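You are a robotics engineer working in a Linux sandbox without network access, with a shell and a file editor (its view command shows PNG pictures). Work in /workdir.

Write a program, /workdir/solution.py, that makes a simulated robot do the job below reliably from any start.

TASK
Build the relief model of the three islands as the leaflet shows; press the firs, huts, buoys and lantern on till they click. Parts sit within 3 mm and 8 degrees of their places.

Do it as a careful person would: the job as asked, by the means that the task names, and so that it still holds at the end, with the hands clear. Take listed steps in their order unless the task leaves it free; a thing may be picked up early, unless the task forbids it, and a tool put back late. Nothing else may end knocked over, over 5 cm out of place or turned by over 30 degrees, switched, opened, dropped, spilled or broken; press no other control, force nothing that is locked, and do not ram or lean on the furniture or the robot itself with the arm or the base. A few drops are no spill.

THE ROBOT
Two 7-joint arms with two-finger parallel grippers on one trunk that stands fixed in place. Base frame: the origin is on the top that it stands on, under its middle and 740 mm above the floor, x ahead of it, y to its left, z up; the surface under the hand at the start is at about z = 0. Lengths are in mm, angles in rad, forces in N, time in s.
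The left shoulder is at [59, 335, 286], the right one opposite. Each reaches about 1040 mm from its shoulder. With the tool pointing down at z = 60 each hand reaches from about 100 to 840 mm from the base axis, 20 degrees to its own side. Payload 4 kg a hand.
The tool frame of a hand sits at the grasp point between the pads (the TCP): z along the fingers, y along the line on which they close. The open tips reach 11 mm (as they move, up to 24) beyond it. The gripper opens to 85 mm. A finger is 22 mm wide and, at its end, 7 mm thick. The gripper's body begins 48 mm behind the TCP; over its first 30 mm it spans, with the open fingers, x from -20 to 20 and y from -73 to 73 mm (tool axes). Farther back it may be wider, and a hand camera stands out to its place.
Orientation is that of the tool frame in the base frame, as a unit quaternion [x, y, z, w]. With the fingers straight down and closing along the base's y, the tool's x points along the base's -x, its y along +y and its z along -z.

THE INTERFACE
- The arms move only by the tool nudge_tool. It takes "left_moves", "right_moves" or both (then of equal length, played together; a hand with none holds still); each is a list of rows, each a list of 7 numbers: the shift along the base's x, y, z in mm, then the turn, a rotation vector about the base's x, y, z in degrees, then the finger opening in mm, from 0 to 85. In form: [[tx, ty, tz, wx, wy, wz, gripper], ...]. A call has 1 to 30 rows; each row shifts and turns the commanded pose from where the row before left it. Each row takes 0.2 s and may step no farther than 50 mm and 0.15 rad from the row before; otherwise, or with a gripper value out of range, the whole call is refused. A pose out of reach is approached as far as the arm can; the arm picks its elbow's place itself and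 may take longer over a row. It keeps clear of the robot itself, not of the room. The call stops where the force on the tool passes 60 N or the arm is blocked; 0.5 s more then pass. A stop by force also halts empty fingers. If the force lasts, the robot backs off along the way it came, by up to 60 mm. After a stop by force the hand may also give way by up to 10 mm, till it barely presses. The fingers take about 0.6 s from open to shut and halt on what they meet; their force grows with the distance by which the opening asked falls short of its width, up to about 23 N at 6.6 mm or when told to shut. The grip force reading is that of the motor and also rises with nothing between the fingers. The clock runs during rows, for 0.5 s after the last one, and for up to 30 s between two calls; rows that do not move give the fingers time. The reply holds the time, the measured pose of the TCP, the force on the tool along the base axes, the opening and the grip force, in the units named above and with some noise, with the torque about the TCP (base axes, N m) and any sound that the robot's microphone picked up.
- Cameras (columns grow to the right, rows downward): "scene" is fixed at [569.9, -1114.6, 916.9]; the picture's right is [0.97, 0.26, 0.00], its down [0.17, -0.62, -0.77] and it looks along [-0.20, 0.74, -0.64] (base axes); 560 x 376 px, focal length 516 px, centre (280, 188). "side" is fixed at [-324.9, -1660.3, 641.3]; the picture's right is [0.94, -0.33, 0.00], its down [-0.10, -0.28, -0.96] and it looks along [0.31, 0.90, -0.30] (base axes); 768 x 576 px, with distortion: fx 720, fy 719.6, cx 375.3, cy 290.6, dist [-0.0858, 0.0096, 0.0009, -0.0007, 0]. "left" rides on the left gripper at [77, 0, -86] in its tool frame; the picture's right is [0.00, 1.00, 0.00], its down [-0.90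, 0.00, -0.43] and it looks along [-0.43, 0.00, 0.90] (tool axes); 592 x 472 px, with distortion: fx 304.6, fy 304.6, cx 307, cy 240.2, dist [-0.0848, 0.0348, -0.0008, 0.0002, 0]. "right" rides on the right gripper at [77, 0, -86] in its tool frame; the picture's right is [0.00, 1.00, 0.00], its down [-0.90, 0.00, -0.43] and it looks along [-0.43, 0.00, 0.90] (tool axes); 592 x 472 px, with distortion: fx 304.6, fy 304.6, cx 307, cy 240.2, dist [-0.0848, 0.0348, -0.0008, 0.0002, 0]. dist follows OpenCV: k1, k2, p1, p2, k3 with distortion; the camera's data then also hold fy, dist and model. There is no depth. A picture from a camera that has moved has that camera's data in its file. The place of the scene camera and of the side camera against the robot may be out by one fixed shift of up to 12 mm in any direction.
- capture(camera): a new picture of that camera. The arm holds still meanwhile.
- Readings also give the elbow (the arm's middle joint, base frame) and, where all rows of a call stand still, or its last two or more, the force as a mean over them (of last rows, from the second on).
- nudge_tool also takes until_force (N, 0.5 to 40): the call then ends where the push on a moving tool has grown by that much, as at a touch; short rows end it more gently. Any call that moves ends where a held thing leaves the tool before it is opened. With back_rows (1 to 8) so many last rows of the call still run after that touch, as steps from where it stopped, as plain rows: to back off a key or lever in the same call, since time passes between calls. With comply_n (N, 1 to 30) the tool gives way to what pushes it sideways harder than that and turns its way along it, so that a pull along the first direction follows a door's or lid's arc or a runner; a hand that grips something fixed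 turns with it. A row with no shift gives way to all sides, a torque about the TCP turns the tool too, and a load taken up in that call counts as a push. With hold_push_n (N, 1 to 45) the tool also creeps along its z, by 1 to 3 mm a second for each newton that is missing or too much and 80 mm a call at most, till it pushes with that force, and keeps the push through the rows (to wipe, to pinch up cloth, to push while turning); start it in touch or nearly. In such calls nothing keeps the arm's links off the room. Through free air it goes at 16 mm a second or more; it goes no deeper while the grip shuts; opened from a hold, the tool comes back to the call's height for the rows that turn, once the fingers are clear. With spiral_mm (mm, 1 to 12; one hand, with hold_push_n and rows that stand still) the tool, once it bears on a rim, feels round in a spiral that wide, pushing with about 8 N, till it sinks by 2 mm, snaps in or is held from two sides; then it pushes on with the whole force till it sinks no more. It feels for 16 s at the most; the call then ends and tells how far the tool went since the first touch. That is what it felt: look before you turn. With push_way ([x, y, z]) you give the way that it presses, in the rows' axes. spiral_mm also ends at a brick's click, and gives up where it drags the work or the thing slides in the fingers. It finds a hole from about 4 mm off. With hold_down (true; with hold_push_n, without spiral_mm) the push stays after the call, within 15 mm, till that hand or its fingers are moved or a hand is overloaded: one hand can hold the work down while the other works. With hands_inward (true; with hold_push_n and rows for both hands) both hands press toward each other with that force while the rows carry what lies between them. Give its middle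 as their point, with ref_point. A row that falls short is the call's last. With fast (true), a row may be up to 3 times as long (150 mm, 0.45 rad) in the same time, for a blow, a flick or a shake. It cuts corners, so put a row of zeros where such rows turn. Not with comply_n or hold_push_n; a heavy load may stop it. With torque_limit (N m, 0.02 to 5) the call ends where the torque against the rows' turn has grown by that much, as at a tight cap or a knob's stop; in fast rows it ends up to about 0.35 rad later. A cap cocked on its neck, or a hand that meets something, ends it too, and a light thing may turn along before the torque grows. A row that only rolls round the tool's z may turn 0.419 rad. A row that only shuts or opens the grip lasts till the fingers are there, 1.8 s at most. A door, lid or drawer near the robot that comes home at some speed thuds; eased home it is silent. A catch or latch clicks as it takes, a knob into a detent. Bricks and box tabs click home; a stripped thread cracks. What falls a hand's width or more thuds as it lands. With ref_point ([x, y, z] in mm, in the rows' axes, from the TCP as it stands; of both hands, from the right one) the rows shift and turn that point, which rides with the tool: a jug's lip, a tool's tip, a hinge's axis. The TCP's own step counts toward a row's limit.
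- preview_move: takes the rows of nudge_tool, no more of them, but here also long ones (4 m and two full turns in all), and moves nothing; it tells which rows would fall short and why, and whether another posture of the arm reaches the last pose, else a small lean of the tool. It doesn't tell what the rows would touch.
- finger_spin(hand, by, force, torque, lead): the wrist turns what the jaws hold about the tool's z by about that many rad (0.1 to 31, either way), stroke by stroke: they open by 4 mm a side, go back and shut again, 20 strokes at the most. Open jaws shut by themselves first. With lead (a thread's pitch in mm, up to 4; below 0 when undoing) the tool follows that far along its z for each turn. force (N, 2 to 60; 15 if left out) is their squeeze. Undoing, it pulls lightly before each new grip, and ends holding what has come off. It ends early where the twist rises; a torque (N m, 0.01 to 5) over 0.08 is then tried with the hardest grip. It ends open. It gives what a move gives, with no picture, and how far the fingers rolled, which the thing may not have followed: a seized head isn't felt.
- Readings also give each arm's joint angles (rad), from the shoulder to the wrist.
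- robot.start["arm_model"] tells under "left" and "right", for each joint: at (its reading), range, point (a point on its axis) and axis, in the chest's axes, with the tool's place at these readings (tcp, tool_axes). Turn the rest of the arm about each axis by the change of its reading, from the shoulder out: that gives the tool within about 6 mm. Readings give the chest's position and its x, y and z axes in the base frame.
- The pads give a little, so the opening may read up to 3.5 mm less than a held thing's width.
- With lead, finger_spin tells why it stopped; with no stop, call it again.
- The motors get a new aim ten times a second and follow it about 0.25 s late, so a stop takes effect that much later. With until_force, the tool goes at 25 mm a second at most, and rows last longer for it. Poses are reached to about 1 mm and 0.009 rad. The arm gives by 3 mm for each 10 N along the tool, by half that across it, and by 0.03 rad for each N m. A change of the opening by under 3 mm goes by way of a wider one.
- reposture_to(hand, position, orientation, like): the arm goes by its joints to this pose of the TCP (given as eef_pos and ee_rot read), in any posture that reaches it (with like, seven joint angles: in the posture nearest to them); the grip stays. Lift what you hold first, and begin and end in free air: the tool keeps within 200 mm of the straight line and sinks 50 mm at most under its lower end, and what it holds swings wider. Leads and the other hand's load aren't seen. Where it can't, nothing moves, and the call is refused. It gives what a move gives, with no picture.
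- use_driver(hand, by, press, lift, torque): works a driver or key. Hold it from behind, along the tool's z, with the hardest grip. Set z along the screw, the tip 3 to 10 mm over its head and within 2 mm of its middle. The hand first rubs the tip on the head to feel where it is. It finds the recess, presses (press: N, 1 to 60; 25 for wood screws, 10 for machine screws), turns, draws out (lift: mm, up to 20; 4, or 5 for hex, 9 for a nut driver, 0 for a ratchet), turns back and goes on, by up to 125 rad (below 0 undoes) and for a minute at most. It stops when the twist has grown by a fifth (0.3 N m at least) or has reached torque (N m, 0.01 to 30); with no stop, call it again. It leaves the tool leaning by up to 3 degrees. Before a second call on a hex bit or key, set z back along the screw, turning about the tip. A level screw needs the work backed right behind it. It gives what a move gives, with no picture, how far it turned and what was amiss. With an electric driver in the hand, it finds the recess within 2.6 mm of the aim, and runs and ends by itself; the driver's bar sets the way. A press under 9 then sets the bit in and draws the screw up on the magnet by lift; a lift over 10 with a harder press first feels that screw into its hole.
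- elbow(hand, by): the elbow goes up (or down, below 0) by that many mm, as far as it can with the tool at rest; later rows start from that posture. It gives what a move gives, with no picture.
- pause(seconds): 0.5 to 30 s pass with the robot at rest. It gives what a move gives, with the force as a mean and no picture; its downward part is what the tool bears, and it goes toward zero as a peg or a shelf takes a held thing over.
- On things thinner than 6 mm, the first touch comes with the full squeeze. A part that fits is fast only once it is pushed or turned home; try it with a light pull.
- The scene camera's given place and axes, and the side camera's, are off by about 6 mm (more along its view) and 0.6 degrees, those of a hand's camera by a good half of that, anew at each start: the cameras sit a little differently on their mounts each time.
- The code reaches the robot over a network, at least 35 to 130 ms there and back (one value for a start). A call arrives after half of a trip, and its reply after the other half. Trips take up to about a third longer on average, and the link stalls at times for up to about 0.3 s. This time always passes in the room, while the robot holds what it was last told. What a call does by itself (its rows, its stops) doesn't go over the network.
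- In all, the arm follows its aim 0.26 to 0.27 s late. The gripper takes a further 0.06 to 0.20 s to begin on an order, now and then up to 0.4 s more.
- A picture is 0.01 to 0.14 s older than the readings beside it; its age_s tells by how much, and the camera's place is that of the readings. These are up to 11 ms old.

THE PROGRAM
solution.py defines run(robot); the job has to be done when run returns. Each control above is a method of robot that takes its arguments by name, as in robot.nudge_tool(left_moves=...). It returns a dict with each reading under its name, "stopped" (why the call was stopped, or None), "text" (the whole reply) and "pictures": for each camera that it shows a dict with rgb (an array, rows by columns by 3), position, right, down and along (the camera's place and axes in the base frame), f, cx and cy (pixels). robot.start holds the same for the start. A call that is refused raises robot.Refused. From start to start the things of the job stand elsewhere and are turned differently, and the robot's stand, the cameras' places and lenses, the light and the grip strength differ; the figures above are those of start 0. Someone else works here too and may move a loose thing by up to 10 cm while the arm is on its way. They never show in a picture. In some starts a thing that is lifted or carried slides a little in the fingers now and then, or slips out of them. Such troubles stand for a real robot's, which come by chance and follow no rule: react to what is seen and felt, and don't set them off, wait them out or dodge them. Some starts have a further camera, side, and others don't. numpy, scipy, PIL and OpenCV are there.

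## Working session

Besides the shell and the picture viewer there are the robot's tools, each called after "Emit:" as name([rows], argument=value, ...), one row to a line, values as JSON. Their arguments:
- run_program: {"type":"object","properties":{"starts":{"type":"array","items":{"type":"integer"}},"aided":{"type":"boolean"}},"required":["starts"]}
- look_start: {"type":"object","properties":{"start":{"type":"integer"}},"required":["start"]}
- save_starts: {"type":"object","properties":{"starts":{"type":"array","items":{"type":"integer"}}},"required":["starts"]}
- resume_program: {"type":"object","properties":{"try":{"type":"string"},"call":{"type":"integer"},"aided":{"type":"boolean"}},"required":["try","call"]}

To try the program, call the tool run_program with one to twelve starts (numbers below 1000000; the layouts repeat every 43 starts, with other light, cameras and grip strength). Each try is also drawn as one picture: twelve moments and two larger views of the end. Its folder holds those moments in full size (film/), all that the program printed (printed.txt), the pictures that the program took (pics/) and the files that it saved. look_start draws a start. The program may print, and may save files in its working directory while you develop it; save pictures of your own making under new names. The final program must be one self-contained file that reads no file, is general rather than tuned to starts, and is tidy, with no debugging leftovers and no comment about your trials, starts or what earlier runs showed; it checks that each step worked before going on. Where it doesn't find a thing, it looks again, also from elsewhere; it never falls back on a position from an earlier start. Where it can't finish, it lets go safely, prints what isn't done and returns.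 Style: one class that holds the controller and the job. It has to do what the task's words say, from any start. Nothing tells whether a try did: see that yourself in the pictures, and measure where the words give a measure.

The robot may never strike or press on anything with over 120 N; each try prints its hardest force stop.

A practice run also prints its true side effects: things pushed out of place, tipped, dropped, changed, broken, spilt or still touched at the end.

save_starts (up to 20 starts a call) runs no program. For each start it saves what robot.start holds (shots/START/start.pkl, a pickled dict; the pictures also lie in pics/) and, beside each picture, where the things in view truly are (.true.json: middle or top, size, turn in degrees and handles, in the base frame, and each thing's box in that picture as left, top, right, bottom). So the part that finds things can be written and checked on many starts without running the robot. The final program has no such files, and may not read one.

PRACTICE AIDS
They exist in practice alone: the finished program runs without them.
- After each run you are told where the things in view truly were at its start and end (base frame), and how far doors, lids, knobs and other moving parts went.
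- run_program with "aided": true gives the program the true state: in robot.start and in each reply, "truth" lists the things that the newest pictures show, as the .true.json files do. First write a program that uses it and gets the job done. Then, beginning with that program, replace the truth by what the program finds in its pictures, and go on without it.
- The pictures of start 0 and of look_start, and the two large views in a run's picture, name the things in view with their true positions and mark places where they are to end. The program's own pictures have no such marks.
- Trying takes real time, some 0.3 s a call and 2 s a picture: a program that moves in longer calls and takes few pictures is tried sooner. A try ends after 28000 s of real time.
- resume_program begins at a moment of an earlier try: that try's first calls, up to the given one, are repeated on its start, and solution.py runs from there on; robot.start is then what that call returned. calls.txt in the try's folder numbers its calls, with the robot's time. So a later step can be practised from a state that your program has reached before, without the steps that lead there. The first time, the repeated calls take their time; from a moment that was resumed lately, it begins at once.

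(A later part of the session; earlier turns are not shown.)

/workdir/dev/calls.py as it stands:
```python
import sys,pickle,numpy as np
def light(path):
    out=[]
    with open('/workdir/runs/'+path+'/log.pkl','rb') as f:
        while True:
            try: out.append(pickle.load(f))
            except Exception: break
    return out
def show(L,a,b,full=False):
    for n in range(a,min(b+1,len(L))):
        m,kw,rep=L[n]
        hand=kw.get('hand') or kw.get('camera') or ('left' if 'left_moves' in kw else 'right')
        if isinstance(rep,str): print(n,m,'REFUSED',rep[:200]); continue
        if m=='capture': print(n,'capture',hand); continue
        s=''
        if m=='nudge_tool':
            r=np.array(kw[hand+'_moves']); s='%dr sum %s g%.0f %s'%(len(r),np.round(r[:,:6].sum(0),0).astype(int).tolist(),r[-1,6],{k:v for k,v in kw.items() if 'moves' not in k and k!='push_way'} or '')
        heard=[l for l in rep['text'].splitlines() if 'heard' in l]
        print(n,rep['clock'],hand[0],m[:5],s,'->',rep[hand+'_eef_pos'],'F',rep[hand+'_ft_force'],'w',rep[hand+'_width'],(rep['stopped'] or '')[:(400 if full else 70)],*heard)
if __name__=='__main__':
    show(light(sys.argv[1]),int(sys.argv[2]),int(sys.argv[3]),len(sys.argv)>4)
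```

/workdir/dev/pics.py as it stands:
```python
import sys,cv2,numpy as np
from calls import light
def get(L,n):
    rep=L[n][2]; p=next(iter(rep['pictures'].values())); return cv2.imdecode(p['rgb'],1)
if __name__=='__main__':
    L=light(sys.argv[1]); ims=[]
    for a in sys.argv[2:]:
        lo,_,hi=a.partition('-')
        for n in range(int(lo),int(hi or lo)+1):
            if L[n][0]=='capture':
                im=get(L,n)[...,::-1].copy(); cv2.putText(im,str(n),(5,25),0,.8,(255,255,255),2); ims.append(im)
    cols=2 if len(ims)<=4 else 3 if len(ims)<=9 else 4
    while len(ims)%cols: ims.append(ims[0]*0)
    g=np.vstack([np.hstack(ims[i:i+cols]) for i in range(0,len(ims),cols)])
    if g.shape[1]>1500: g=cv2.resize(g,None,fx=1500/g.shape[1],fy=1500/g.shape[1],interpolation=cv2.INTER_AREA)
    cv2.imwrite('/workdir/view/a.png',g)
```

Emit:
run_program(starts=[211,212,213,214,215,216,217,218,219,220,221,222])

```text
start 211: the program ran to its end; ended at 1333 s after 594 calls; force stops 0; side effects: none; picture: runs/027_start211/film.png
truly, at the start (base frame, mm): blue sea board middle [332.0, -220.0, 52.0], turned -90.0 degrees; long sand layer middle [198.0, -517.0, 6.0], turned 176.0 degrees; long meadow layer middle [478.0, -209.0, 6.0], turned -84.0 degrees; long forest layer middle [267.0, 47.0, 6.0], turned -19.0 degrees; long hilltop layer middle [460.0, 203.0, 6.0], turned -175.0 degrees; round sand layer middle [456.0, 71.0, 6.0], turned 2.0 degrees; round meadow layer middle [589.0, -513.0, 6.0], turned -130.0 degrees; round rock layer middle [103.0, -226.0, 6.0], turned 13.0 degrees; oval sand layer middle [484.0, -60.0, 6.0], turned -91.0 degrees; oval meadow layer middle [472.0, -377.0, 6.0], turned -94.0 degrees; lighthouse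 tower middle [322.0, -437.0, 22.0], turned 60.0 degrees; orange model boat middle [324.0, -30.0, 10.0], turned -171.0 degrees; purple model boat middle [98.0, 190.0, 10.0], turned -157.0 degrees; model fir middle [138.0, -581.0, 19.0], turned 16.0 degrees; model fir middle [154.0, -31.0, 19.0], turned 121.0 degrees; model fir middle [382.0, -438.0, 19.0], turned -151.0 degrees
truly, at the end (base frame, mm): blue sea board middle [332.0, -220.0, 52.0], turned -90.0 degrees; long sand layer middle [378.0, -183.0, 24.0], turned -80.0 degrees; long meadow layer middle [379.0, -184.0, 35.0], turned -80.0 degrees; long forest layer middle [376.0, -166.0, 46.0], turned -80.0 degrees; long hilltop layer middle [376.0, -166.0, 57.0], turned -81.0 degrees; round sand layer middle [319.0, -308.0, 24.0], turned -28.0 degrees; round meadow layer middle [321.0, -309.0, 35.0], turned -28.0 degrees; round rock layer middle [321.0, -310.0, 46.0], turned -28.0 degrees; oval sand layer middle [281.0, -153.0, 24.0], turned -98.0 degrees; oval meadow layer middle [282.0, -153.0, 35.0], turned -98.0 degrees; lighthouse tower middle [329.0, -314.0, 73.0], turned 178.0 degrees; orange model boat middle [266.0, -250.0, 28.0], turned -78.0 degrees; purple model boat middle [402.0, -318.0, 28.0], turned 82.0 degrees; model fir middle [373.0, -148.0, 82.0], turned 91.0 degrees; model fir middle [379.0, -183.0, 82.0], turned -117.0 degrees; model fir middle [387.0, -229.0, 59.0], turned -80.0 degrees
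5 setbacks; The model is built. real 913 cpu 80

start 212: the program ran to its end; ended at 1279 s after 556 calls; force stops 0; side effects: none; picture: runs/027_start212/film.png
truly, at the start (base frame, mm): blue sea board middle [341.0, -223.0, 52.0], turned -92.0 degrees; long sand layer middle [276.0, -488.0, 6.0], turned 59.0 degrees; long meadow layer middle [495.0, -208.0, 6.0], turned -93.0 degrees; long forest layer middle [146.0, -115.0, 6.0], turned -39.0 degrees; long hilltop layer middle [65.0, 106.0, 6.0], turned 53.0 degrees; round sand layer middle [488.0, 132.0, 6.0], turned 133.0 degrees; round meadow layer middle [557.0, -484.0, 6.0], turned -15.0 degrees; round rock layer middle [434.0, -472.0, 6.0], turned 169.0 degrees; oval sand layer middle [484.0, -60.0, 6.0], turned -91.0 degrees; oval meadow layer middle [500.0, -344.0, 6.0], turned -97.0 degrees; lighthouse tower middle [46.0, -461.0, 22.0], turned 3.0 degrees; orange model boat middle [309.0, 38.0, 10.0], turned 102.0 degrees; purple model boat middle [360.0, -49.0, 10.0], turned 174.0 degrees; model fir middle [152.0, -485.0, 19.0], turned -20.0 degrees; model fir middle [407.0, 0.0, 19.0], turned 152.0 degrees; model fir middle [318.0, -633.0, 19.0], turned 111.0 degrees
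truly, at the end (base frame, mm): blue sea board middle [341.0, -223.0, 52.0], turned -92.0 degrees; long sand layer middle [389.0, -187.0, 24.0], turned -82.0 degrees; long meadow layer middle [390.0, -188.0, 35.0], turned -83.0 degrees; long forest layer middle [387.0, -171.0, 46.0], turned -82.0 degrees; long hilltop layer middle [387.0, -171.0, 57.0], turned -83.0 degrees; round sand layer middle [325.0, -311.0, 24.0], turned -30.0 degrees; round meadow layer middle [327.0, -311.0, 35.0], turned -30.0 degrees; round rock layer middle [327.0, -311.0, 46.0], turned -30.0 degrees; oval sand layer middle [293.0, -154.0, 24.0], turned -100.0 degrees; oval meadow layer middle [294.0, -154.0, 35.0], turned -101.0 degrees; lighthouse tower middle [335.0, -316.0, 73.0], turned -115.0 degrees; orange model boat middle [274.0, -250.0, 28.0], turned -81.0 degrees; purple model boat middle [407.0, -324.0, 28.0], turned 80.0 degrees; model fir middle [396.0, -234.0, 59.0], turned 131.0 degrees; model fir middle [390.0, -188.0, 82.0], turned -55.0 degrees; model fir middle [385.0, -153.0, 82.0], turned 164.0 degrees
2 setbacks; The model is built. real 925 cpu 91

start 213: the program ran to its end; ended at 1166 s after 543 calls; force stops 0; side effects: none; picture: runs/027_start213/film.png
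truly, at the start (base frame, mm): blue sea board middle [275.0, 54.0, 52.0], turned -90.0 degrees; long sand layer middle [218.0, -202.0, 6.0], turned -89.0 degrees; long meadow layer middle [447.0, 17.0, 6.0], turned -92.0 degrees; long forest layer middle [86.0, 41.0, 6.0], turned -88.0 degrees; long hilltop layer middle [64.0, 191.0, 6.0], turned -113.0 degrees; round sand layer middle [181.0, 316.0, 6.0], turned -162.0 degrees; round meadow layer middle [319.0, -200.0, 6.0], turned 76.0 degrees; round rock layer middle [148.0, -192.0, 6.0], turned 81.0 degrees; oval sand layer middle [432.0, 180.0, 6.0], turned -80.0 degrees; oval meadow layer middle [471.0, -297.0, 6.0], turned -121.0 degrees; lighthouse tower middle [114.0, -416.0, 22.0], turned -83.0 degrees; orange model boat middle [102.0, 513.0, 10.0], turned 87.0 degrees; purple model boat middle [368.0, 318.0, 10.0], turned -142.0 degrees; model fir middle [139.0, -58.0, 19.0], turned -53.0 degrees; model fir middle [300.0, 313.0, 19.0], turned -169.0 degrees; model fir middle [410.0, -130.0, 19.0], turned -116.0 degrees
truly, at the end (base frame, mm): blue sea board middle [274.0, 55.0, 52.0], turned -90.0 degrees; long sand layer middle [321.0, 93.0, 24.0], turned -80.0 degrees; long meadow layer middle [321.0, 92.0, 35.0], turned -80.0 degrees; long forest layer middle [318.0, 109.0, 46.0], turned -80.0 degrees; long hilltop layer middle [318.0, 110.0, 57.0], turned -80.0 degrees; round sand layer middle [263.0, -33.0, 24.0], turned -28.0 degrees; round meadow layer middle [264.0, -34.0, 35.0], turned -28.0 degrees; round rock layer middle [265.0, -34.0, 46.0], turned -28.0 degrees; oval sand layer middle [224.0, 122.0, 24.0], turned -98.0 degrees; oval meadow layer middle [224.0, 121.0, 35.0], turned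 -98.0 degrees; lighthouse tower middle [273.0, -38.0, 73.0], turned -9.0 degrees; orange model boat middle [209.0, 25.0, 28.0], turned -78.0 degrees; purple model boat middle [345.0, -43.0, 28.0], turned 82.0 degrees; model fir middle [330.0, 47.0, 59.0], turned -120.0 degrees; model fir middle [315.0, 127.0, 82.0], turned 134.0 degrees; model fir middle [321.0, 92.0, 82.0], turned -19.0 degrees
3 setbacks; The model is built. real 842 cpu 68

start 214: the program ran to its end; ended at 855 s after 427 calls; force stops 0; side effects: none; picture: runs/027_start214/film.png
truly, at the start (base frame, mm): blue sea board middle [332.0, -120.0, 52.0], turned -90.0 degrees; long sand layer middle [342.0, -551.0, 6.0], turned -111.0 degrees; long meadow layer middle [498.0, -123.0, 6.0], turned -91.0 degrees; long forest layer middle [546.0, 211.0, 6.0], turned -130.0 degrees; long hilltop layer middle [344.0, 117.0, 6.0], turned 71.0 degrees; round sand layer middle [213.0, 208.0, 6.0], turned -55.0 degrees; round meadow layer middle [135.0, -420.0, 6.0], turned -80.0 degrees; round rock layer middle [116.0, -184.0, 6.0], turned 68.0 degrees; oval sand layer middle [488.0, 37.0, 6.0], turned -97.0 degrees; oval meadow layer middle [414.0, -336.0, 6.0], turned -118.0 degrees; lighthouse tower middle [308.0, -430.0, 22.0], turned -169.0 degrees; orange model boat middle [403.0, 224.0, 10.0], turned 10.0 degrees; purple model boat middle [465.0, 146.0, 10.0], turned 114.0 degrees; model fir middle [324.0, -314.0, 19.0], turned -144.0 degrees; model fir middle [128.0, 188.0, 19.0], turned 109.0 degrees; model fir middle [273.0, -343.0, 19.0], turned -153.0 degrees
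truly, at the end (base frame, mm): blue sea board middle [332.0, -121.0, 52.0], turned -90.0 degrees; long sand layer middle [379.0, -83.0, 24.0], turned -80.0 degrees; long meadow layer middle [379.0, -83.0, 35.0], turned -80.0 degrees; long forest layer middle [376.0, -67.0, 46.0], turned -80.0 degrees; long hilltop layer middle [375.0, -66.0, 57.0], turned -80.0 degrees; round sand layer middle [320.0, -209.0, 24.0], turned -28.0 degrees; round meadow layer middle [321.0, -210.0, 35.0], turned -28.0 degrees; round rock layer middle [322.0, -210.0, 46.0], turned -28.0 degrees; oval sand layer middle [281.0, -53.0, 24.0], turned -98.0 degrees; oval meadow layer middle [282.0, -54.0, 35.0], turned -98.0 degrees; lighthouse tower middle [330.0, -214.0, 73.0], turned 35.0 degrees; orange model boat middle [266.0, -150.0, 28.0], turned -78.0 degrees; purple model boat middle [402.0, -218.0, 28.0], turned 82.0 degrees; model fir middle [387.0, -129.0, 59.0], turned -78.0 degrees; model fir middle [372.0, -48.0, 82.0], turned 49.0 degrees; model fir middle [379.0, -84.0, 82.0], turned -71.0 degrees
2 setbacks; The model is built. real 652 cpu 32

start 215: the program ran to its end; ended at 1060 s after 493 calls; force stops 0; side effects: none; picture: runs/027_start215/film.png
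truly, at the start (base frame, mm): blue sea board middle [295.0, -132.0, 52.0], turned -91.0 degrees; long sand layer middle [247.0, -393.0, 6.0], turned -85.0 degrees; long meadow layer middle [457.0, -125.0, 6.0], turned -87.0 degrees; long forest layer middle [133.0, 38.0, 6.0], turned -138.0 degrees; long hilltop layer middle [412.0, 180.0, 6.0], turned -4.0 degrees; round sand layer middle [286.0, 107.0, 6.0], turned -150.0 degrees; round meadow layer middle [88.0, -206.0, 6.0], turned -112.0 degrees; round rock layer middle [451.0, -293.0, 6.0], turned -77.0 degrees; oval sand layer middle [456.0, 53.0, 6.0], turned -84.0 degrees; oval meadow layer middle [446.0, -487.0, 6.0], turned -140.0 degrees; lighthouse tower middle [138.0, -370.0, 22.0], turned -104.0 degrees; orange model boat middle [306.0, 299.0, 10.0], turned 165.0 degrees; purple model boat middle [86.0, 160.0, 10.0], turned -105.0 degrees; model fir middle [332.0, -450.0, 19.0], turned -133.0 degrees; model fir middle [211.0, 235.0, 19.0], turned -165.0 degrees; model fir middle [356.0, -382.0, 19.0], turned 135.0 degrees
truly, at the end (base frame, mm): blue sea board middle [275.0, -110.0, 52.0], turned -91.0 degrees; long sand layer middle [322.0, -73.0, 24.0], turned -81.0 degrees; long meadow layer middle [323.0, -74.0, 35.0], turned -81.0 degrees; long forest layer middle [320.0, -56.0, 46.0], turned -81.0 degrees; long hilltop layer middle [320.0, -56.0, 57.0], turned -81.0 degrees; round sand layer middle [262.0, -198.0, 24.0], turned -29.0 degrees; round meadow layer middle [262.0, -198.0, 35.0], turned -29.0 degrees; round rock layer middle [263.0, -199.0, 46.0], turned -29.0 degrees; oval sand layer middle [226.0, -41.0, 24.0], turned -99.0 degrees; oval meadow layer middle [227.0, -42.0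, 35.0], turned -99.0 degrees; lighthouse tower middle [271.0, -203.0, 73.0], turned 15.0 degrees; orange model boat middle [209.0, -138.0, 28.0], turned -79.0 degrees; purple model boat middle [344.0, -209.0, 28.0], turned 81.0 degrees; model fir middle [323.0, -74.0, 82.0], turned -23.0 degrees; model fir middle [317.0, -38.0, 82.0], turned -115.0 degrees; model fir middle [330.0, -119.0, 59.0], turned -151.0 degrees
2 setbacks; The model is built. real 800 cpu 61

start 216: the program ran to its end; ended at 946 s after 447 calls; force stops 0; side effects: none; picture: runs/027_start216/film.png
truly, at the start (base frame, mm): blue sea board middle [344.0, -30.0, 52.0], turned -91.0 degrees; long sand layer middle [312.0, -413.0, 6.0], turned -4.0 degrees; long meadow layer middle [489.0, -31.0, 6.0], turned -91.0 degrees; long forest layer middle [315.0, 160.0, 6.0], turned 175.0 degrees; long hilltop layer middle [504.0, 382.0, 6.0], turned 34.0 degrees; round sand layer middle [80.0, 207.0, 6.0], turned 27.0 degrees; round meadow layer middle [304.0, -253.0, 6.0], turned -98.0 degrees; round rock layer middle [551.0, -265.0, 6.0], turned -6.0 degrees; oval sand layer middle [487.0, 133.0, 6.0], turned -94.0 degrees; oval meadow layer middle [485.0, -169.0, 6.0], turned -94.0 degrees; lighthouse tower middle [191.0, -402.0, 22.0], turned -12.0 degrees; orange model boat middle [490.0, 224.0, 10.0], turned -19.0 degrees; purple model boat middle [224.0, 160.0, 10.0], turned 57.0 degrees; model fir middle [402.0, -243.0, 19.0], turned -150.0 degrees; model fir middle [190.0, 282.0, 19.0], turned 130.0 degrees; model fir middle [532.0, -409.0, 19.0], turned 43.0 degrees
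truly, at the end (base frame, mm): blue sea board middle [344.0, -30.0, 52.0], turned -91.0 degrees; long sand layer middle [392.0, 6.0, 24.0], turned -81.0 degrees; long meadow layer middle [392.0, 5.0, 35.0], turned -82.0 degrees; long forest layer middle [389.0, 23.0, 46.0], turned -82.0 degrees; long hilltop layer middle [389.0, 23.0, 57.0], turned -81.0 degrees; round sand layer middle [329.0, -118.0, 24.0], turned -29.0 degrees; round meadow layer middle [331.0, -118.0, 35.0], turned -29.0 degrees; round rock layer middle [331.0, -119.0, 46.0], turned -29.0 degrees; oval sand layer middle [295.0, 38.0, 24.0], turned -99.0 degrees; oval meadow layer middle [296.0, 38.0, 35.0], turned -100.0 degrees; lighthouse tower middle [339.0, -123.0, 73.0], turned 135.0 degrees; orange model boat middle [277.0, -58.0, 28.0], turned -79.0 degrees; purple model boat middle [412.0, -130.0, 28.0], turned 81.0 degrees; model fir middle [399.0, -40.0, 59.0], turned -83.0 degrees; model fir middle [392.0, 5.0, 82.0], turned 40.0 degrees; model fir middle [386.0, 41.0, 82.0], turned 92.0 degrees
3 setbacks; The model is built. real 646 cpu 36

start 217: the program ran to its end; ended at 1133 s after 514 calls; force stops 0; side effects: none; picture: runs/027_start217/film.png
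truly, at the start (base frame, mm): blue sea board middle [345.0, -204.0, 52.0], turned -90.0 degrees; long sand layer middle [281.0, -657.0, 6.0], turned -35.0 degrees; long meadow layer middle [491.0, -217.0, 6.0], turned -92.0 degrees; long forest layer middle [531.0, 80.0, 6.0], turned -9.0 degrees; long hilltop layer middle [135.0, 135.0, 6.0], turned -100.0 degrees; round sand layer middle [346.0, 51.0, 6.0], turned 179.0 degrees; round meadow layer middle [260.0, -524.0, 6.0], turned 15.0 degrees; round rock layer middle [463.0, -496.0, 6.0], turned 143.0 degrees; oval sand layer middle [487.0, -47.0, 6.0], turned -87.0 degrees; oval meadow layer middle [232.0, -409.0, 6.0], turned -173.0 degrees; lighthouse tower middle [391.0, -393.0, 22.0], turned 151.0 degrees; orange model boat middle [158.0, -282.0, 10.0], turned 153.0 degrees; purple model boat middle [210.0, -41.0, 10.0], turned 84.0 degrees; model fir middle [382.0, -524.0, 19.0], turned 129.0 degrees; model fir middle [249.0, 90.0, 19.0], turned 106.0 degrees; model fir middle [407.0, -624.0, 19.0], turned -93.0 degrees
truly, at the end (base frame, mm): blue sea board middle [345.0, -204.0, 52.0], turned -90.0 degrees; long sand layer middle [392.0, -165.0, 24.0], turned -80.0 degrees; long meadow layer middle [392.0, -167.0, 35.0], turned -80.0 degrees; long forest layer middle [389.0, -149.0, 46.0], turned -80.0 degrees; long hilltop layer middle [389.0, -149.0, 57.0], turned -80.0 degrees; round sand layer middle [333.0, -292.0, 24.0], turned -28.0 degrees; round meadow layer middle [334.0, -292.0, 35.0], turned -27.0 degrees; round rock layer middle [335.0, -293.0, 46.0], turned -28.0 degrees; oval sand layer middle [295.0, -136.0, 24.0], turned -99.0 degrees; oval meadow layer middle [295.0, -136.0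, 35.0], turned -98.0 degrees; lighthouse tower middle [342.0, -296.0, 73.0], turned 171.0 degrees; orange model boat middle [279.0, -232.0, 28.0], turned -78.0 degrees; purple model boat middle [415.0, -301.0, 28.0], turned 82.0 degrees; model fir middle [400.0, -212.0, 59.0], turned 130.0 degrees; model fir middle [392.0, -167.0, 82.0], turned 161.0 degrees; model fir middle [386.0, -131.0, 82.0], turned 49.0 degrees
3 setbacks; The model is built. real 798 cpu 57

start 218: the program ran to its end; ended at 3671 s after 1322 calls; force stops 3, the hardest at 60 N; side effects: none; picture: runs/027_start218/film.png
truly, at the start (base frame, mm): blue sea board middle [338.0, -226.0, 52.0], turned -90.0 degrees; long sand layer middle [326.0, -546.0, 6.0], turned 179.0 degrees; long meadow layer middle [480.0, -218.0, 6.0], turned -89.0 degrees; long forest layer middle [100.0, -12.0, 6.0], turned 115.0 degrees; long hilltop layer middle [358.0, 34.0, 6.0], turned 90.0 degrees; round sand layer middle [155.0, 150.0, 6.0], turned -29.0 degrees; round meadow layer middle [333.0, -451.0, 6.0], turned -107.0 degrees; round rock layer middle [443.0, -461.0, 6.0], turned 2.0 degrees; oval sand layer middle [484.0, -73.0, 6.0], turned -93.0 degrees; oval meadow layer middle [480.0, -368.0, 6.0], turned -89.0 degrees; lighthouse tower middle [134.0, -449.0, 22.0], turned -72.0 degrees; orange model boat middle [542.0, 55.0, 10.0], turned 154.0 degrees; purple model boat middle [265.0, 94.0, 10.0], turned -46.0 degrees; model fir middle [560.0, -508.0, 19.0], turned -174.0 degrees; model fir middle [382.0, -51.0, 19.0], turned -52.0 degrees; model fir middle [243.0, -489.0, 19.0], turned 86.0 degrees
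truly, at the end (base frame, mm): blue sea board middle [338.0, -225.0, 52.0], turned -90.0 degrees; long sand layer middle [385.0, -187.0, 24.0], turned -80.0 degrees; long meadow layer middle [385.0, -188.0, 35.0], turned -80.0 degrees; long forest layer middle [382.0, -170.0, 46.0], turned -80.0 degrees; long hilltop layer middle [381.0, -170.0, 57.0], turned -80.0 degrees; round sand layer middle [326.0, -313.0, 24.0], turned -28.0 degrees; round meadow layer middle [327.0, -313.0, 35.0], turned -28.0 degrees; round rock layer middle [327.0, -314.0, 46.0], turned -27.0 degrees; oval sand layer middle [237.0, -661.0, 25.0], turned 178.0 degrees; oval meadow layer middle [480.0, -368.0, 6.0], turned -89.0 degrees; lighthouse tower middle [335.0, -318.0, 73.0], turned 104.0 degrees; orange model boat middle [272.0, -254.0, 28.0], turned -78.0 degrees; purple model boat middle [408.0, -323.0, 28.0], turned 82.0 degrees; model fir middle [378.0, -152.0, 82.0], turned -147.0 degrees; model fir middle [385.0, -188.0, 82.0], turned -91.0 degrees; model fir middle [393.0, -233.0, 59.0], turned 178.0 degrees
8 setbacks; Not done: oval sand, oval meadow, hut, hut. real 2058 cpu 376

start 219: the program ran to its end; ended at 963 s after 457 calls; force stops 0; side effects: none; picture: runs/027_start219/film.png
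truly, at the start (base frame, mm): blue sea board middle [332.0, -120.0, 52.0], turned -90.0 degrees; long sand layer middle [240.0, -376.0, 6.0], turned -90.0 degrees; long meadow layer middle [488.0, -113.0, 6.0], turned -88.0 degrees; long forest layer middle [177.0, 69.0, 6.0], turned 111.0 degrees; long hilltop layer middle [157.0, -116.0, 6.0], turned -73.0 degrees; round sand layer middle [509.0, 234.0, 6.0], turned 21.0 degrees; round meadow layer middle [381.0, -377.0, 6.0], turned 159.0 degrees; round rock layer middle [500.0, -260.0, 6.0], turned -95.0 degrees; oval sand layer middle [481.0, 37.0, 6.0], turned -96.0 degrees; oval meadow layer middle [518.0, -419.0, 6.0], turned 158.0 degrees; lighthouse tower middle [259.0, -521.0, 22.0], turned -125.0 degrees; orange model boat middle [347.0, 89.0, 10.0], turned 3.0 degrees; purple model boat middle [193.0, 155.0, 10.0], turned -7.0 degrees; model fir middle [160.0, -224.0, 19.0], turned 4.0 degrees; model fir middle [188.0, -22.0, 19.0], turned 59.0 degrees; model fir middle [182.0, -430.0, 19.0], turned -119.0 degrees
truly, at the end (base frame, mm): blue sea board middle [332.0, -120.0, 52.0], turned -90.0 degrees; long sand layer middle [379.0, -82.0, 24.0], turned -80.0 degrees; long meadow layer middle [379.0, -83.0, 35.0], turned -80.0 degrees; long forest layer middle [376.0, -66.0, 46.0], turned -80.0 degrees; long hilltop layer middle [376.0, -65.0, 57.0], turned -81.0 degrees; round sand layer middle [320.0, -208.0, 24.0], turned -28.0 degrees; round meadow layer middle [321.0, -209.0, 35.0], turned -28.0 degrees; round rock layer middle [322.0, -209.0, 46.0], turned -28.0 degrees; oval sand layer middle [282.0, -52.0, 24.0], turned -99.0 degrees; oval meadow layer middle [283.0, -53.0, 35.0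], turned -98.0 degrees; lighthouse tower middle [329.0, -213.0, 73.0], turned 116.0 degrees; orange model boat middle [266.0, -149.0, 28.0], turned -78.0 degrees; purple model boat middle [402.0, -218.0, 28.0], turned 82.0 degrees; model fir middle [387.0, -128.0, 59.0], turned 72.0 degrees; model fir middle [379.0, -83.0, 82.0], turned 136.0 degrees; model fir middle [373.0, -48.0, 82.0], turned 170.0 degrees
1 setbacks; The model is built. real 689 cpu 34

start 220: the program ran to its end; ended at 1188 s after 561 calls; force stops 0; side effects: none; picture: runs/027_start220/film.png
truly, at the start (base frame, mm): blue sea board middle [322.0, -219.0, 52.0], turned -93.0 degrees; long sand layer middle [163.0, -597.0, 6.0], turned -99.0 degrees; long meadow layer middle [475.0, -227.0, 6.0], turned -82.0 degrees; long forest layer middle [97.0, -107.0, 6.0], turned 81.0 degrees; long hilltop layer middle [213.0, 208.0, 6.0], turned 173.0 degrees; round sand layer middle [195.0, 93.0, 6.0], turned -78.0 degrees; round meadow layer middle [512.0, -511.0, 6.0], turned -160.0 degrees; round rock layer middle [251.0, -592.0, 6.0], turned -116.0 degrees; oval sand layer middle [349.0, 10.0, 6.0], turned -123.0 degrees; oval meadow layer middle [466.0, -409.0, 6.0], turned -90.0 degrees; lighthouse tower middle [343.0, -443.0, 22.0], turned -129.0 degrees; orange model boat middle [170.0, -206.0, 10.0], turned 132.0 degrees; purple model boat middle [389.0, 108.0, 10.0], turned 173.0 degrees; model fir middle [174.0, -398.0, 19.0], turned 125.0 degrees; model fir middle [589.0, 76.0, 19.0], turned -50.0 degrees; model fir middle [287.0, -408.0, 19.0], turned 142.0 degrees
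truly, at the end (base frame, mm): blue sea board middle [321.0, -219.0, 52.0], turned -93.0 degrees; long sand layer middle [370.0, -184.0, 24.0], turned -83.0 degrees; long meadow layer middle [370.0, -184.0, 35.0], turned -84.0 degrees; long forest layer middle [368.0, -168.0, 46.0], turned -84.0 degrees; long hilltop layer middle [368.0, -166.0, 57.0], turned -84.0 degrees; round sand layer middle [303.0, -306.0, 24.0], turned -32.0 degrees; round meadow layer middle [305.0, -306.0, 35.0], turned -31.0 degrees; round rock layer middle [305.0, -307.0, 46.0], turned -31.0 degrees; oval sand layer middle [275.0, -148.0, 24.0], turned -101.0 degrees; oval meadow layer middle [275.0, -149.0, 35.0], turned -102.0 degrees; lighthouse tower middle [313.0, -312.0, 73.0], turned -34.0 degrees; orange model boat middle [254.0, -244.0, 28.0], turned -82.0 degrees; purple model boat middle [385.0, -320.0, 28.0], turned 79.0 degrees; model fir middle [370.0, -185.0, 82.0], turned 25.0 degrees; model fir middle [366.0, -149.0, 82.0], turned -136.0 degrees; model fir middle [375.0, -230.0, 59.0], turned -114.0 degrees
5 setbacks; The model is built. real 841 cpu 61

start 221: the program ran to its end; ended at 1244 s after 537 calls; force stops 0; side effects: none; picture: runs/027_start221/film.png
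truly, at the start (base frame, mm): blue sea board middle [330.0, -105.0, 52.0], turned -88.0 degrees; long sand layer middle [532.0, -426.0, 6.0], turned -3.0 degrees; long meadow layer middle [486.0, -130.0, 6.0], turned -97.0 degrees; long forest layer middle [300.0, 263.0, 6.0], turned -16.0 degrees; long hilltop layer middle [313.0, 173.0, 6.0], turned -3.0 degrees; round sand layer middle [169.0, 112.0, 6.0], turned -14.0 degrees; round meadow layer middle [328.0, -333.0, 6.0], turned -123.0 degrees; round rock layer middle [417.0, -330.0, 6.0], turned 83.0 degrees; oval sand layer middle [484.0, 63.0, 6.0], turned -81.0 degrees; oval meadow layer middle [494.0, -280.0, 6.0], turned -91.0 degrees; lighthouse tower middle [146.0, -350.0, 22.0], turned 90.0 degrees; orange model boat middle [402.0, 180.0, 10.0], turned -128.0 degrees; purple model boat middle [379.0, 94.0, 10.0], turned 138.0 degrees; model fir middle [563.0, -300.0, 19.0], turned 6.0 degrees; model fir middle [513.0, 213.0, 19.0], turned 176.0 degrees; model fir middle [390.0, -478.0, 19.0], turned -73.0 degrees
truly, at the end (base frame, mm): blue sea board middle [329.0, -105.0, 52.0], turned -89.0 degrees; long sand layer middle [376.0, -66.0, 24.0], turned -79.0 degrees; long meadow layer middle [376.0, -67.0, 35.0], turned -79.0 degrees; long forest layer middle [372.0, -50.0, 46.0], turned -78.0 degrees; long hilltop layer middle [372.0, -49.0, 57.0], turned -79.0 degrees; round sand layer middle [320.0, -193.0, 24.0], turned -26.0 degrees; round meadow layer middle [320.0, -193.0, 35.0], turned -26.0 degrees; round rock layer middle [321.0, -193.0, 46.0], turned -26.0 degrees; oval sand layer middle [278.0, -38.0, 24.0], turned -96.0 degrees; oval meadow layer middle [278.0, -39.0, 35.0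], turned -97.0 degrees; lighthouse tower middle [329.0, -198.0, 73.0], turned -152.0 degrees; orange model boat middle [264.0, -135.0, 28.0], turned -77.0 degrees; purple model boat middle [402.0, -201.0, 28.0], turned 83.0 degrees; model fir middle [385.0, -112.0, 59.0], turned 25.0 degrees; model fir middle [376.0, -67.0, 82.0], turned -117.0 degrees; model fir middle [369.0, -31.0, 82.0], turned 66.0 degrees
3 setbacks; The model is built. real 883 cpu 93

start 222: the program ran to its end; ended at 1189 s after 558 calls; force stops 0; side effects: none; picture: runs/027_start222/film.png
truly, at the start (base frame, mm): blue sea board middle [314.0, -530.0, 52.0], turned -93.0 degrees; long sand layer middle [246.0, -786.0, 6.0], turned -84.0 degrees; long meadow layer middle [520.0, -870.0, 6.0], turned -3.0 degrees; long forest layer middle [154.0, -547.0, 6.0], turned 110.0 degrees; long hilltop layer middle [574.0, -228.0, 6.0], turned -107.0 degrees; round sand layer middle [232.0, -137.0, 6.0], turned -143.0 degrees; round meadow layer middle [105.0, -728.0, 6.0], turned 110.0 degrees; round rock layer middle [407.0, -756.0, 6.0], turned -22.0 degrees; oval sand layer middle [462.0, -376.0, 6.0], turned -84.0 degrees; oval meadow layer middle [476.0, -658.0, 6.0], turned -71.0 degrees; lighthouse tower middle [312.0, -820.0, 22.0], turned -7.0 degrees; orange model boat middle [282.0, -329.0, 10.0], turned 144.0 degrees; purple model boat middle [36.0, -131.0, 10.0], turned 104.0 degrees; model fir middle [327.0, -708.0, 19.0], turned -102.0 degrees; model fir middle [250.0, -233.0, 19.0], turned -104.0 degrees; model fir middle [77.0, -829.0, 19.0], turned 77.0 degrees
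truly, at the end (base frame, mm): blue sea board middle [313.0, -529.0, 52.0], turned -92.0 degrees; long sand layer middle [361.0, -493.0, 24.0], turned -82.0 degrees; long meadow layer middle [361.0, -494.0, 35.0], turned -82.0 degrees; long forest layer middle [359.0, -476.0, 46.0], turned -82.0 degrees; long hilltop layer middle [359.0, -476.0, 57.0], turned -82.0 degrees; round sand layer middle [297.0, -616.0, 24.0], turned -30.0 degrees; round meadow layer middle [299.0, -617.0, 35.0], turned -29.0 degrees; round rock layer middle [299.0, -618.0, 46.0], turned -30.0 degrees; oval sand layer middle [266.0, -459.0, 24.0], turned -100.0 degrees; oval meadow layer middle [266.0, -460.0, 35.0], turned -100.0 degrees; lighthouse tower middle [307.0, -622.0, 73.0], turned 21.0 degrees; orange model boat middle [247.0, -556.0, 28.0], turned -80.0 degrees; purple model boat middle [380.0, -629.0, 28.0], turned 80.0 degrees; model fir middle [368.0, -540.0, 59.0], turned -49.0 degrees; model fir middle [362.0, -494.0, 82.0], turned -122.0 degrees; model fir middle [357.0, -458.0, 82.0], turned -96.0 degrees
5 setbacks; The model is built. real 919 cpu 84
```

```bash
cd /workdir; awk '/STEP oval sand/,/STEP round sand/' runs/027_start218/trace.txt | grep -v '^    board' | cut -c1-130; grep -H Setback runs/027_*/trace.txt | grep -v 'left the fingers' | cut -c1-150; cd dev; python3 calls.py 027_start218 0 1400 | grep -i 'stopped' | grep -v until_force | cut -c1-220
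```

```text
    STEP oval sand 140.00 54
    confirm 0.95 1.00 [ 0.2  0.3 -0. ] 0.75
    plan right seat 1.24 [-6.8  0.5 22.8] 0.00 0.00 [483.6 -72.7   5.5] 0.95
    pick [ 0.1  0.2 -0.1] -0.76
    INJECT [ 289.4 -151.7   93.7]
Setback: the oval sand left the fingers. 158.0 64
    examine [ 333.2 -170.3   18. ] 0.74 1.00 [ 337.4 -164.    30.5] 164.08
    confirm 0.75 1.00 [-0.2  0.9 -0. ] 1.00
    plan left relay 23.32 [-54.9  -1.3 -12.1] 60.50 115.02 [ 337.2 -163.    30.5] 1.00
    pick [-0.9 -0.7 -0.7] -47.25
Setback: the fingers did not close on the oval sand. 300.8 98
    examine [ 321.5 -189.2   18. ] 0.76 1.00 [ 319.1 -185.6   28.8] 172.29
    confirm 0.75 1.00 [-0.1  0.4 -0. ] 1.00
    plan left relay 30.00 [ 44.5  -2.7 -14.6] 15.00 169.20 [ 319.1 -185.2   28.8] 1.00
    pick [ 0.3 -1.   0.4] -0.73
    put down 15.65 [ 285.2 -659.4   55.1] 90.00 79.24
    examine [ 402.3 -370.3   18. ] 0.18 1.00 [ 397.5 -388.1   28.7] 121.49
    examine [ -46.2 -310.3   18. ] 0.16 1.00 [-101.1 -370.    12.7] 12.45
    examine [ 728.9 -529.1   18. ] 0.11 1.00 [ 771.4 -568.3   41.7] 135.05
    examine [ 134.7 -150.2   18. ] 0.06 0.85 [ 119.2 -207.6   75. ] 69.70
    examine [ 98.9 -52.7  18. ] 0.19 1.00 [ 43.8 -51.   36.1] 43.29
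    examine [ 619.2 -446.2   18. ] 0.08 1.00 [ 671.7 -487.7   53.5] 63.51
    examine [541.7 -89.3  18. ] 0.19 1.00 [588.2 -98.6  19.8] 17.70
    examine [ 665.3 -481.5   18. ] 0.27 0.92 [ 615.2 -421.1   34.2] 47.27
Setback: the oval sand was not found. 785.8 255
    examine [ 306.4 -370.5   18. ] 0.24 1.00 [ 288.7 -382.1   31.8] 111.05
    examine [  24.3 -248.5   18. ] 0.20 1.00 [  26.2 -306.4   55. ] 83.78
    examine [  60.6 -246.3   18. ] 0.16 0.98 [  44.1 -303.8   53.3] 65.61
    examine [ 740.3 -628.2   18. ] 0.08 0.99 [ 779.2 -609.1   40.3] 129.58
    examine [  45.7 -785.    18. ] 0.13 1.00 [   5.3 -843.    24.4] 151.89
    examine [  13.8 -285.9   18. ] 0.22 0.94 [  29.  -318.1   53.4] 112.61
    examine [  93.8 -178.6   18. ] 0.08 1.00 [  76.9 -237.3   49.8] 116.54
    examine [ 399.9 -369.4   18. ] 0.15 1.00 [ 404.  -389.8   32.4] 98.92
    examine [ -43.8 -312.1   18. ] 0.14 1.00 [-102.8 -354.8   16.3] 159.23
    examine [ 545.7 -242.4   18. ] 0.19 1.00 [ 573.2 -262.5   51.6] 52.02
    examine [ -71.6 -115.1   18. ] 0.07 1.00 [-128.5 -146.3   27.6] 148.84
    examine [-47.1 -68.2  18. ] 0.08 1.00 [-100.3 -116.3   14.1] 13.89
    examine [ 729.2 -529.1   18. ] 0.08 1.00 [ 771.  -585.9   32.5] 138.63
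    examine [ 134.7 -151.4   18. ] 0.09 0.93 [ 73.8 -94.2  48.7] 107.71
    examine [ 454.3 -218.2   18. ] 0.14 0.96 [ 512.3 -264.6   62.8] 51.57
    examine [ 99.6 -53.4  18. ] 0.21 0.86 [47.6  7.2 49.5] 144.17
    examine [ -4.6 -24.8  18. ] 0.22 0.95 [-55.8  32.4  40.7] 135.62
    examine [738.4 176.5  18. ] 0.20 1.00 [766.4 120.   15.8] 156.54
    examine [  64.7 -348.3   18. ] 0.10 0.93 [  61.7 -287.4   59. ] 77.08
    examine [   4.8 -345.2   18. ] 0.26 0.95 [  38.4 -312.8   50.3] 59.92
    examine [ -60.4 -162.1   18. ] 0.07 1.00 [-119.  -189.5    9.6] 175.35
    examine [ 26.9 382.1  18. ] 0.17 1.00 [ 49.8 317.4  21.3] 162.34
    examine [315.5 -79.2  18. ] 0.14 0.98 [264.2 -60.3  21.7] 20.09
    examine [608.3 -13.   18. ] 0.17 1.00 [669.8  -7.1  45.9] 128.61
    examine [534.7 503.1  18. ] 0.23 1.00 [537.8 449.9  30.4] 75.45
    examine [ 236.8 -235.4   18. ] 0.24 1.00 [ 221.5 -240.1   23.4] 124.76
    examine [ 89.8 -13.8  18. ] 0.29 0.90 [ 45.2 -45.7  49.7] 87.95
    examine [119.5 369.2  18. ] 0.27 0.93 [ 59.4 370.   54.2] 89.69
    examine [-11.3 306.3  18. ] 0.19 0.97 [ 43.  322.4  39. ] 49.71
    examine [542.3 432.4  18. ] 0.13 1.00 [584.1 385.   46.5] 66.65
    examine [559.  -8.  18.] 0.22 0.98 [611.9 -25.7  26.8] 21.10
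    examine [550.5 392.8  18. ] 0.13 0.92 [586.6 387.1  43.8] 116.02
Setback: the oval sand was not found. 1847.2 588
    examine [  60.3 -243.    18. ] 0.15 0.93 [  46.7 -302.7   47.1] 70.53
    examine [ 738.6 -628.1   18. ] 0.08 1.00 [ 767.1 -570.4   32.2] 48.88
    examine [ 603.3 -429.8   18. ] 0.16 1.00 [ 583.6 -425.8   12.8] 169.05
    examine [ 732.2 -665.8   18. ] 0.06 0.98 [ 781.1 -615.8   41. ] 124.98
    examine [ 247.1 -649.6   18. ] 0.18 1.00 [ 228.5 -662.1   11.4] 14.10
    examine [ 207.2 -646.5   18. ] 0.20 1.00 [ 231.7 -664.9   13.6] 14.45
    examine [ 243.  -773.3   18. ] 0.03 1.00 [ 200.3 -783.8   36.3] 46.07
    examine [ -128.9 -1202.     18. ] 0.16 1.00 [ -169.1 -1262.3    12. ] 164.26
    examine [ 644.5 -433.4   18. ] 0.13 1.00 [ 627.4 -413.9   29.7] 28.68
    examine [ 730.7 -569.    18. ] 0.14 1.00 [ 761.3 -593.8   25.4] 120.65
    examine [ 133.5 -158.4   18. ] 0.07 0.98 [ 101.6 -219.1   70.1] 126.36
    examine [ 453.2 -218.8   18. ] 0.17 0.96 [ 509.9 -244.5   85.5] 113.90
    examine [100.6 -51.3  18. ] 0.20 0.83 [41.  10.  46.6] 143.34
    examine [  3.5 -20.3  18. ] 0.25 0.93 [-54.8 -68.   39.8] 62.97
    examine [738.4 174.3  18. ] 0.20 1.00 [767.6 138.6  12.9] 162.93
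    examine [546.4 -95.2  18. ] 0.22 1.00 [593.9 -36.   30.2] 146.89
    examine [  57.7 -350.    18. ] 0.14 1.00 [  33.  -319.2   54. ] 105.55
    examine [741.4 126.9  18. ] 0.05 1.00 [786.3 111.9  40.5] 133.55
    examine [ 236.7 -240.8   18. ] 0.24 1.00 [ 222.1 -235.5   22.7] 55.48
    examine [ 89.9 -14.1  18. ] 0.27 0.81 [ 32.1 -38.3  50.5] 110.77
    examine [ 58.7 374.7  18. ] 0.16 1.00 [ 38.8 347.1  52.6] 94.92
    examine [117.6 365.   18. ] 0.16 0.97 [ 59.5 356.6  50.6] 69.21
    examine [411.2 -79.6  18. ] 0.12 0.89 [463.1 -79.3  89.2] 69.83
    examine [622.7 391.6  18. ] 0.23 1.00 [651.9 458.   54.8] 66.60
    examine [-57.2 554.5  18. ] 0.11 0.99 [-113.6  581.5   12.1] 165.49
    examine [576.9   4.9  18. ] 0.21 1.00 [630.2 -26.6  31.8] 37.20
    examine [547.4 394.9  18. ] 0.11 1.00 [588.2 385.8  41.6] 60.78
    examine [542.7 571.5  18. ] 0.28 1.00 [531.1 576.   27. ] 57.51
Setback: the oval sand was not found. 2771.4 907
    STEP round sand 2771.40 907
runs/027_start211/trace.txt:Setback: the fingers did not close on the oval meadow. 395.9 163
runs/027_start213/trace.txt:Setback: the fingers met something beside the long sand. 70.0 35
runs/027_start216/trace.txt:Setback: the fingers did not close on the lantern. 534.0 238
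runs/027_start218/trace.txt:Setback: the fingers did not close on the long sand. 97.0 33
runs/027_start218/trace.txt:Setback: the fingers did not close on the oval sand. 300.8 98
runs/027_start218/trace.txt:Setback: the oval sand was not found. 785.8 255
runs/027_start218/trace.txt:Setback: the oval sand was not found. 1847.2 588
runs/027_start218/trace.txt:Setback: the oval sand was not found. 2771.4 907
runs/027_start222/trace.txt:Setback: the round meadow cannot be put on with this grip. 498.7 217
444 1403.2 l repos  -> [695.2, 194.1, 261.2] F [-0.7, 0.4, 0.0] w 85.3 stopped (left hand): the force on the tool passed its limit at 60 N (t
640 2017.4 r repos  -> [691.1, -666.9, 208.3] F [-1.2, 0.4, 1.0] w 84.6 stopped (right hand): the force on the tool passed its limit at 60 N (
699 2191.1 r repos  -> [693.4, -577.2, 200.0] F [-0.6, 0.1, 0.1] w 84.9 stopped (right hand): the force on the tool passed its limit at 60 N (
```

```bash
cd /workdir/dev; python3 calls.py 027_start218 98 135 | cut -c1-150; python3 pics.py 027_start218 71-76 104-133
```

```text
98 300.8 l nudge 4r sum [-4, 1, 26, 0, 0, 0] g63  -> [344.2, -109.4, 78.0] F [-0.1, 0.0, -0.6] w 63.2 
99 303.8 l nudge 12r sum [0, 0, 32, 0, 0, 0] g63 {'until_force': 10} -> [343.2, -110.5, 110.2] F [0.4, 0.4, -1.3] w 63.2 
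100 305.2 l nudge 2r sum [0, 0, 0, 0, 0, 0] g85  -> [343.1, -110.6, 110.1] F [1.0, -0.7, -0.5] w 85.5 
101 307.0 l repos  -> [342.2, -110.6, 240.2] F [-1.1, -0.6, 0.0] w 85.5 
102 309.8 l repos  -> [411.4, -95.9, 116.2] F [-0.3, 1.2, -0.1] w 85.5 
103 312.7 l repos  -> [343.9, -151.2, 357.9] F [-0.6, 0.1, 0.2] w 85.5 
104 314.7 l repos  -> [344.3, -150.9, 227.4] F [-0.1, 0.1, 0.7] w 85.5 
105 capture left
106 316.3 l repos  -> [312.1, -205.4, 142.7] F [0.9, -0.4, -0.2] w 85.5 
107 capture left
108 323.2 l repos  -> [339.2, -189.0, 143.2] F [-0.2, 0.2, 0.2] w 85.5 
109 capture left
110 328.7 l repos  -> [321.3, -170.7, 142.6] F [0.1, -0.2, -0.1] w 85.5 
111 capture left
112 360.2 l nudge 2r sum [0, 0, 0, 0, 0, 0] g55  -> [321.4, -170.7, 142.7] F [-0.3, 0.4, -0.1] w 55.1 
113 371.3 l repos  -> [291.7, -223.9, 119.4] F [0.3, 0.0, -0.1] w 55.1 
114 capture left
115 372.8 l repos  -> [292.1, -224.2, 71.7] F [-0.5, -0.9, 0.6] w 55.1 
116 375.6 l nudge 11r sum [0, 0, -27, 0, 0, 0] g55 {'until_force': 4} -> [292.4, -224.5, 44.8] F [0.2, 0.2, -0.4] w 55.1 
117 377.0 l nudge 2r sum [0, 0, 0, 0, 0, 0] g0  -> [292.2, -224.6, 45.0] F [-1.3, 0.7, 1.0] w 37.8 
118 380.4 l nudge 14r sum [0, 0, 38, 0, 0, 0] g0 {'until_force': 4} -> [291.5, -223.1, 82.7] F [0.2, 0.4, 0.3] w 37.8 
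119 388.3 l nudge 30r sum [-27, -421, 35, -92, 1, -15] g0  -> [265.4, -644.3, 117.9] F [0.6, -0.1, -0.2] w 37.7 
120 391.0 l nudge 11r sum [0, 0, -25, 0, 0, 0] g0 {'until_force': 3} -> [265.1, -645.0, 99.1] F [0.0, -0.1, 0.4] w 37.7 stopped in row 11 (left hand):
121 391.9 l nudge 1r sum [0, 0, 1, 0, 0, 0] g0  -> [264.7, -645.0, 99.3] F [-0.4, 1.1, 0.5] w 37.7 
122 393.1 l nudge 2r sum [0, 0, 0, 0, 0, 0] g54  -> [265.1, -645.2, 99.9] F [-0.6, -0.2, -0.1] w 54.4 
123 395.9 l nudge 11r sum [0, 16, 69, 0, 0, 0] g54  -> [264.2, -629.9, 170.8] F [-1.1, -0.4, 0.1] w 54.4 
124 398.3 l nudge 9r sum [0, 0, 10, 0, 0, 0] g54 {'until_force': 10} -> [265.7, -629.4, 181.5] F [0.9, 0.4, 0.0] w 54.4 
125 403.0 l repos  -> [598.2, 196.0, 388.6] F [-0.5, 0.0, -0.3] w 54.4 
126 406.8 l repos  -> [412.5, 619.5, 351.0] F [-0.5, 0.1, 0.0] w 54.4 
127 410.4 l repos  -> [61.0, 681.6, 338.9] F [-0.2, -0.3, -0.2] w 54.4 
128 421.9 r repos  -> [276.5, -638.0, 227.7] F [0.0, 0.1, 0.0] w 85.0 
129 capture right
130 429.4 r repos  -> [253.0, -637.5, 227.5] F [-0.1, 0.3, -0.6] w 85.0 
131 capture right
132 436.8 r repos  -> [265.2, -658.5, 227.5] F [0.0, 0.5, 0.4] w 85.0 
133 capture right
134 438.5 r repos  -> [299.8, -600.0, 227.7] F [0.0, 0.3, -0.4] w 85.0 
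135 capture right
```

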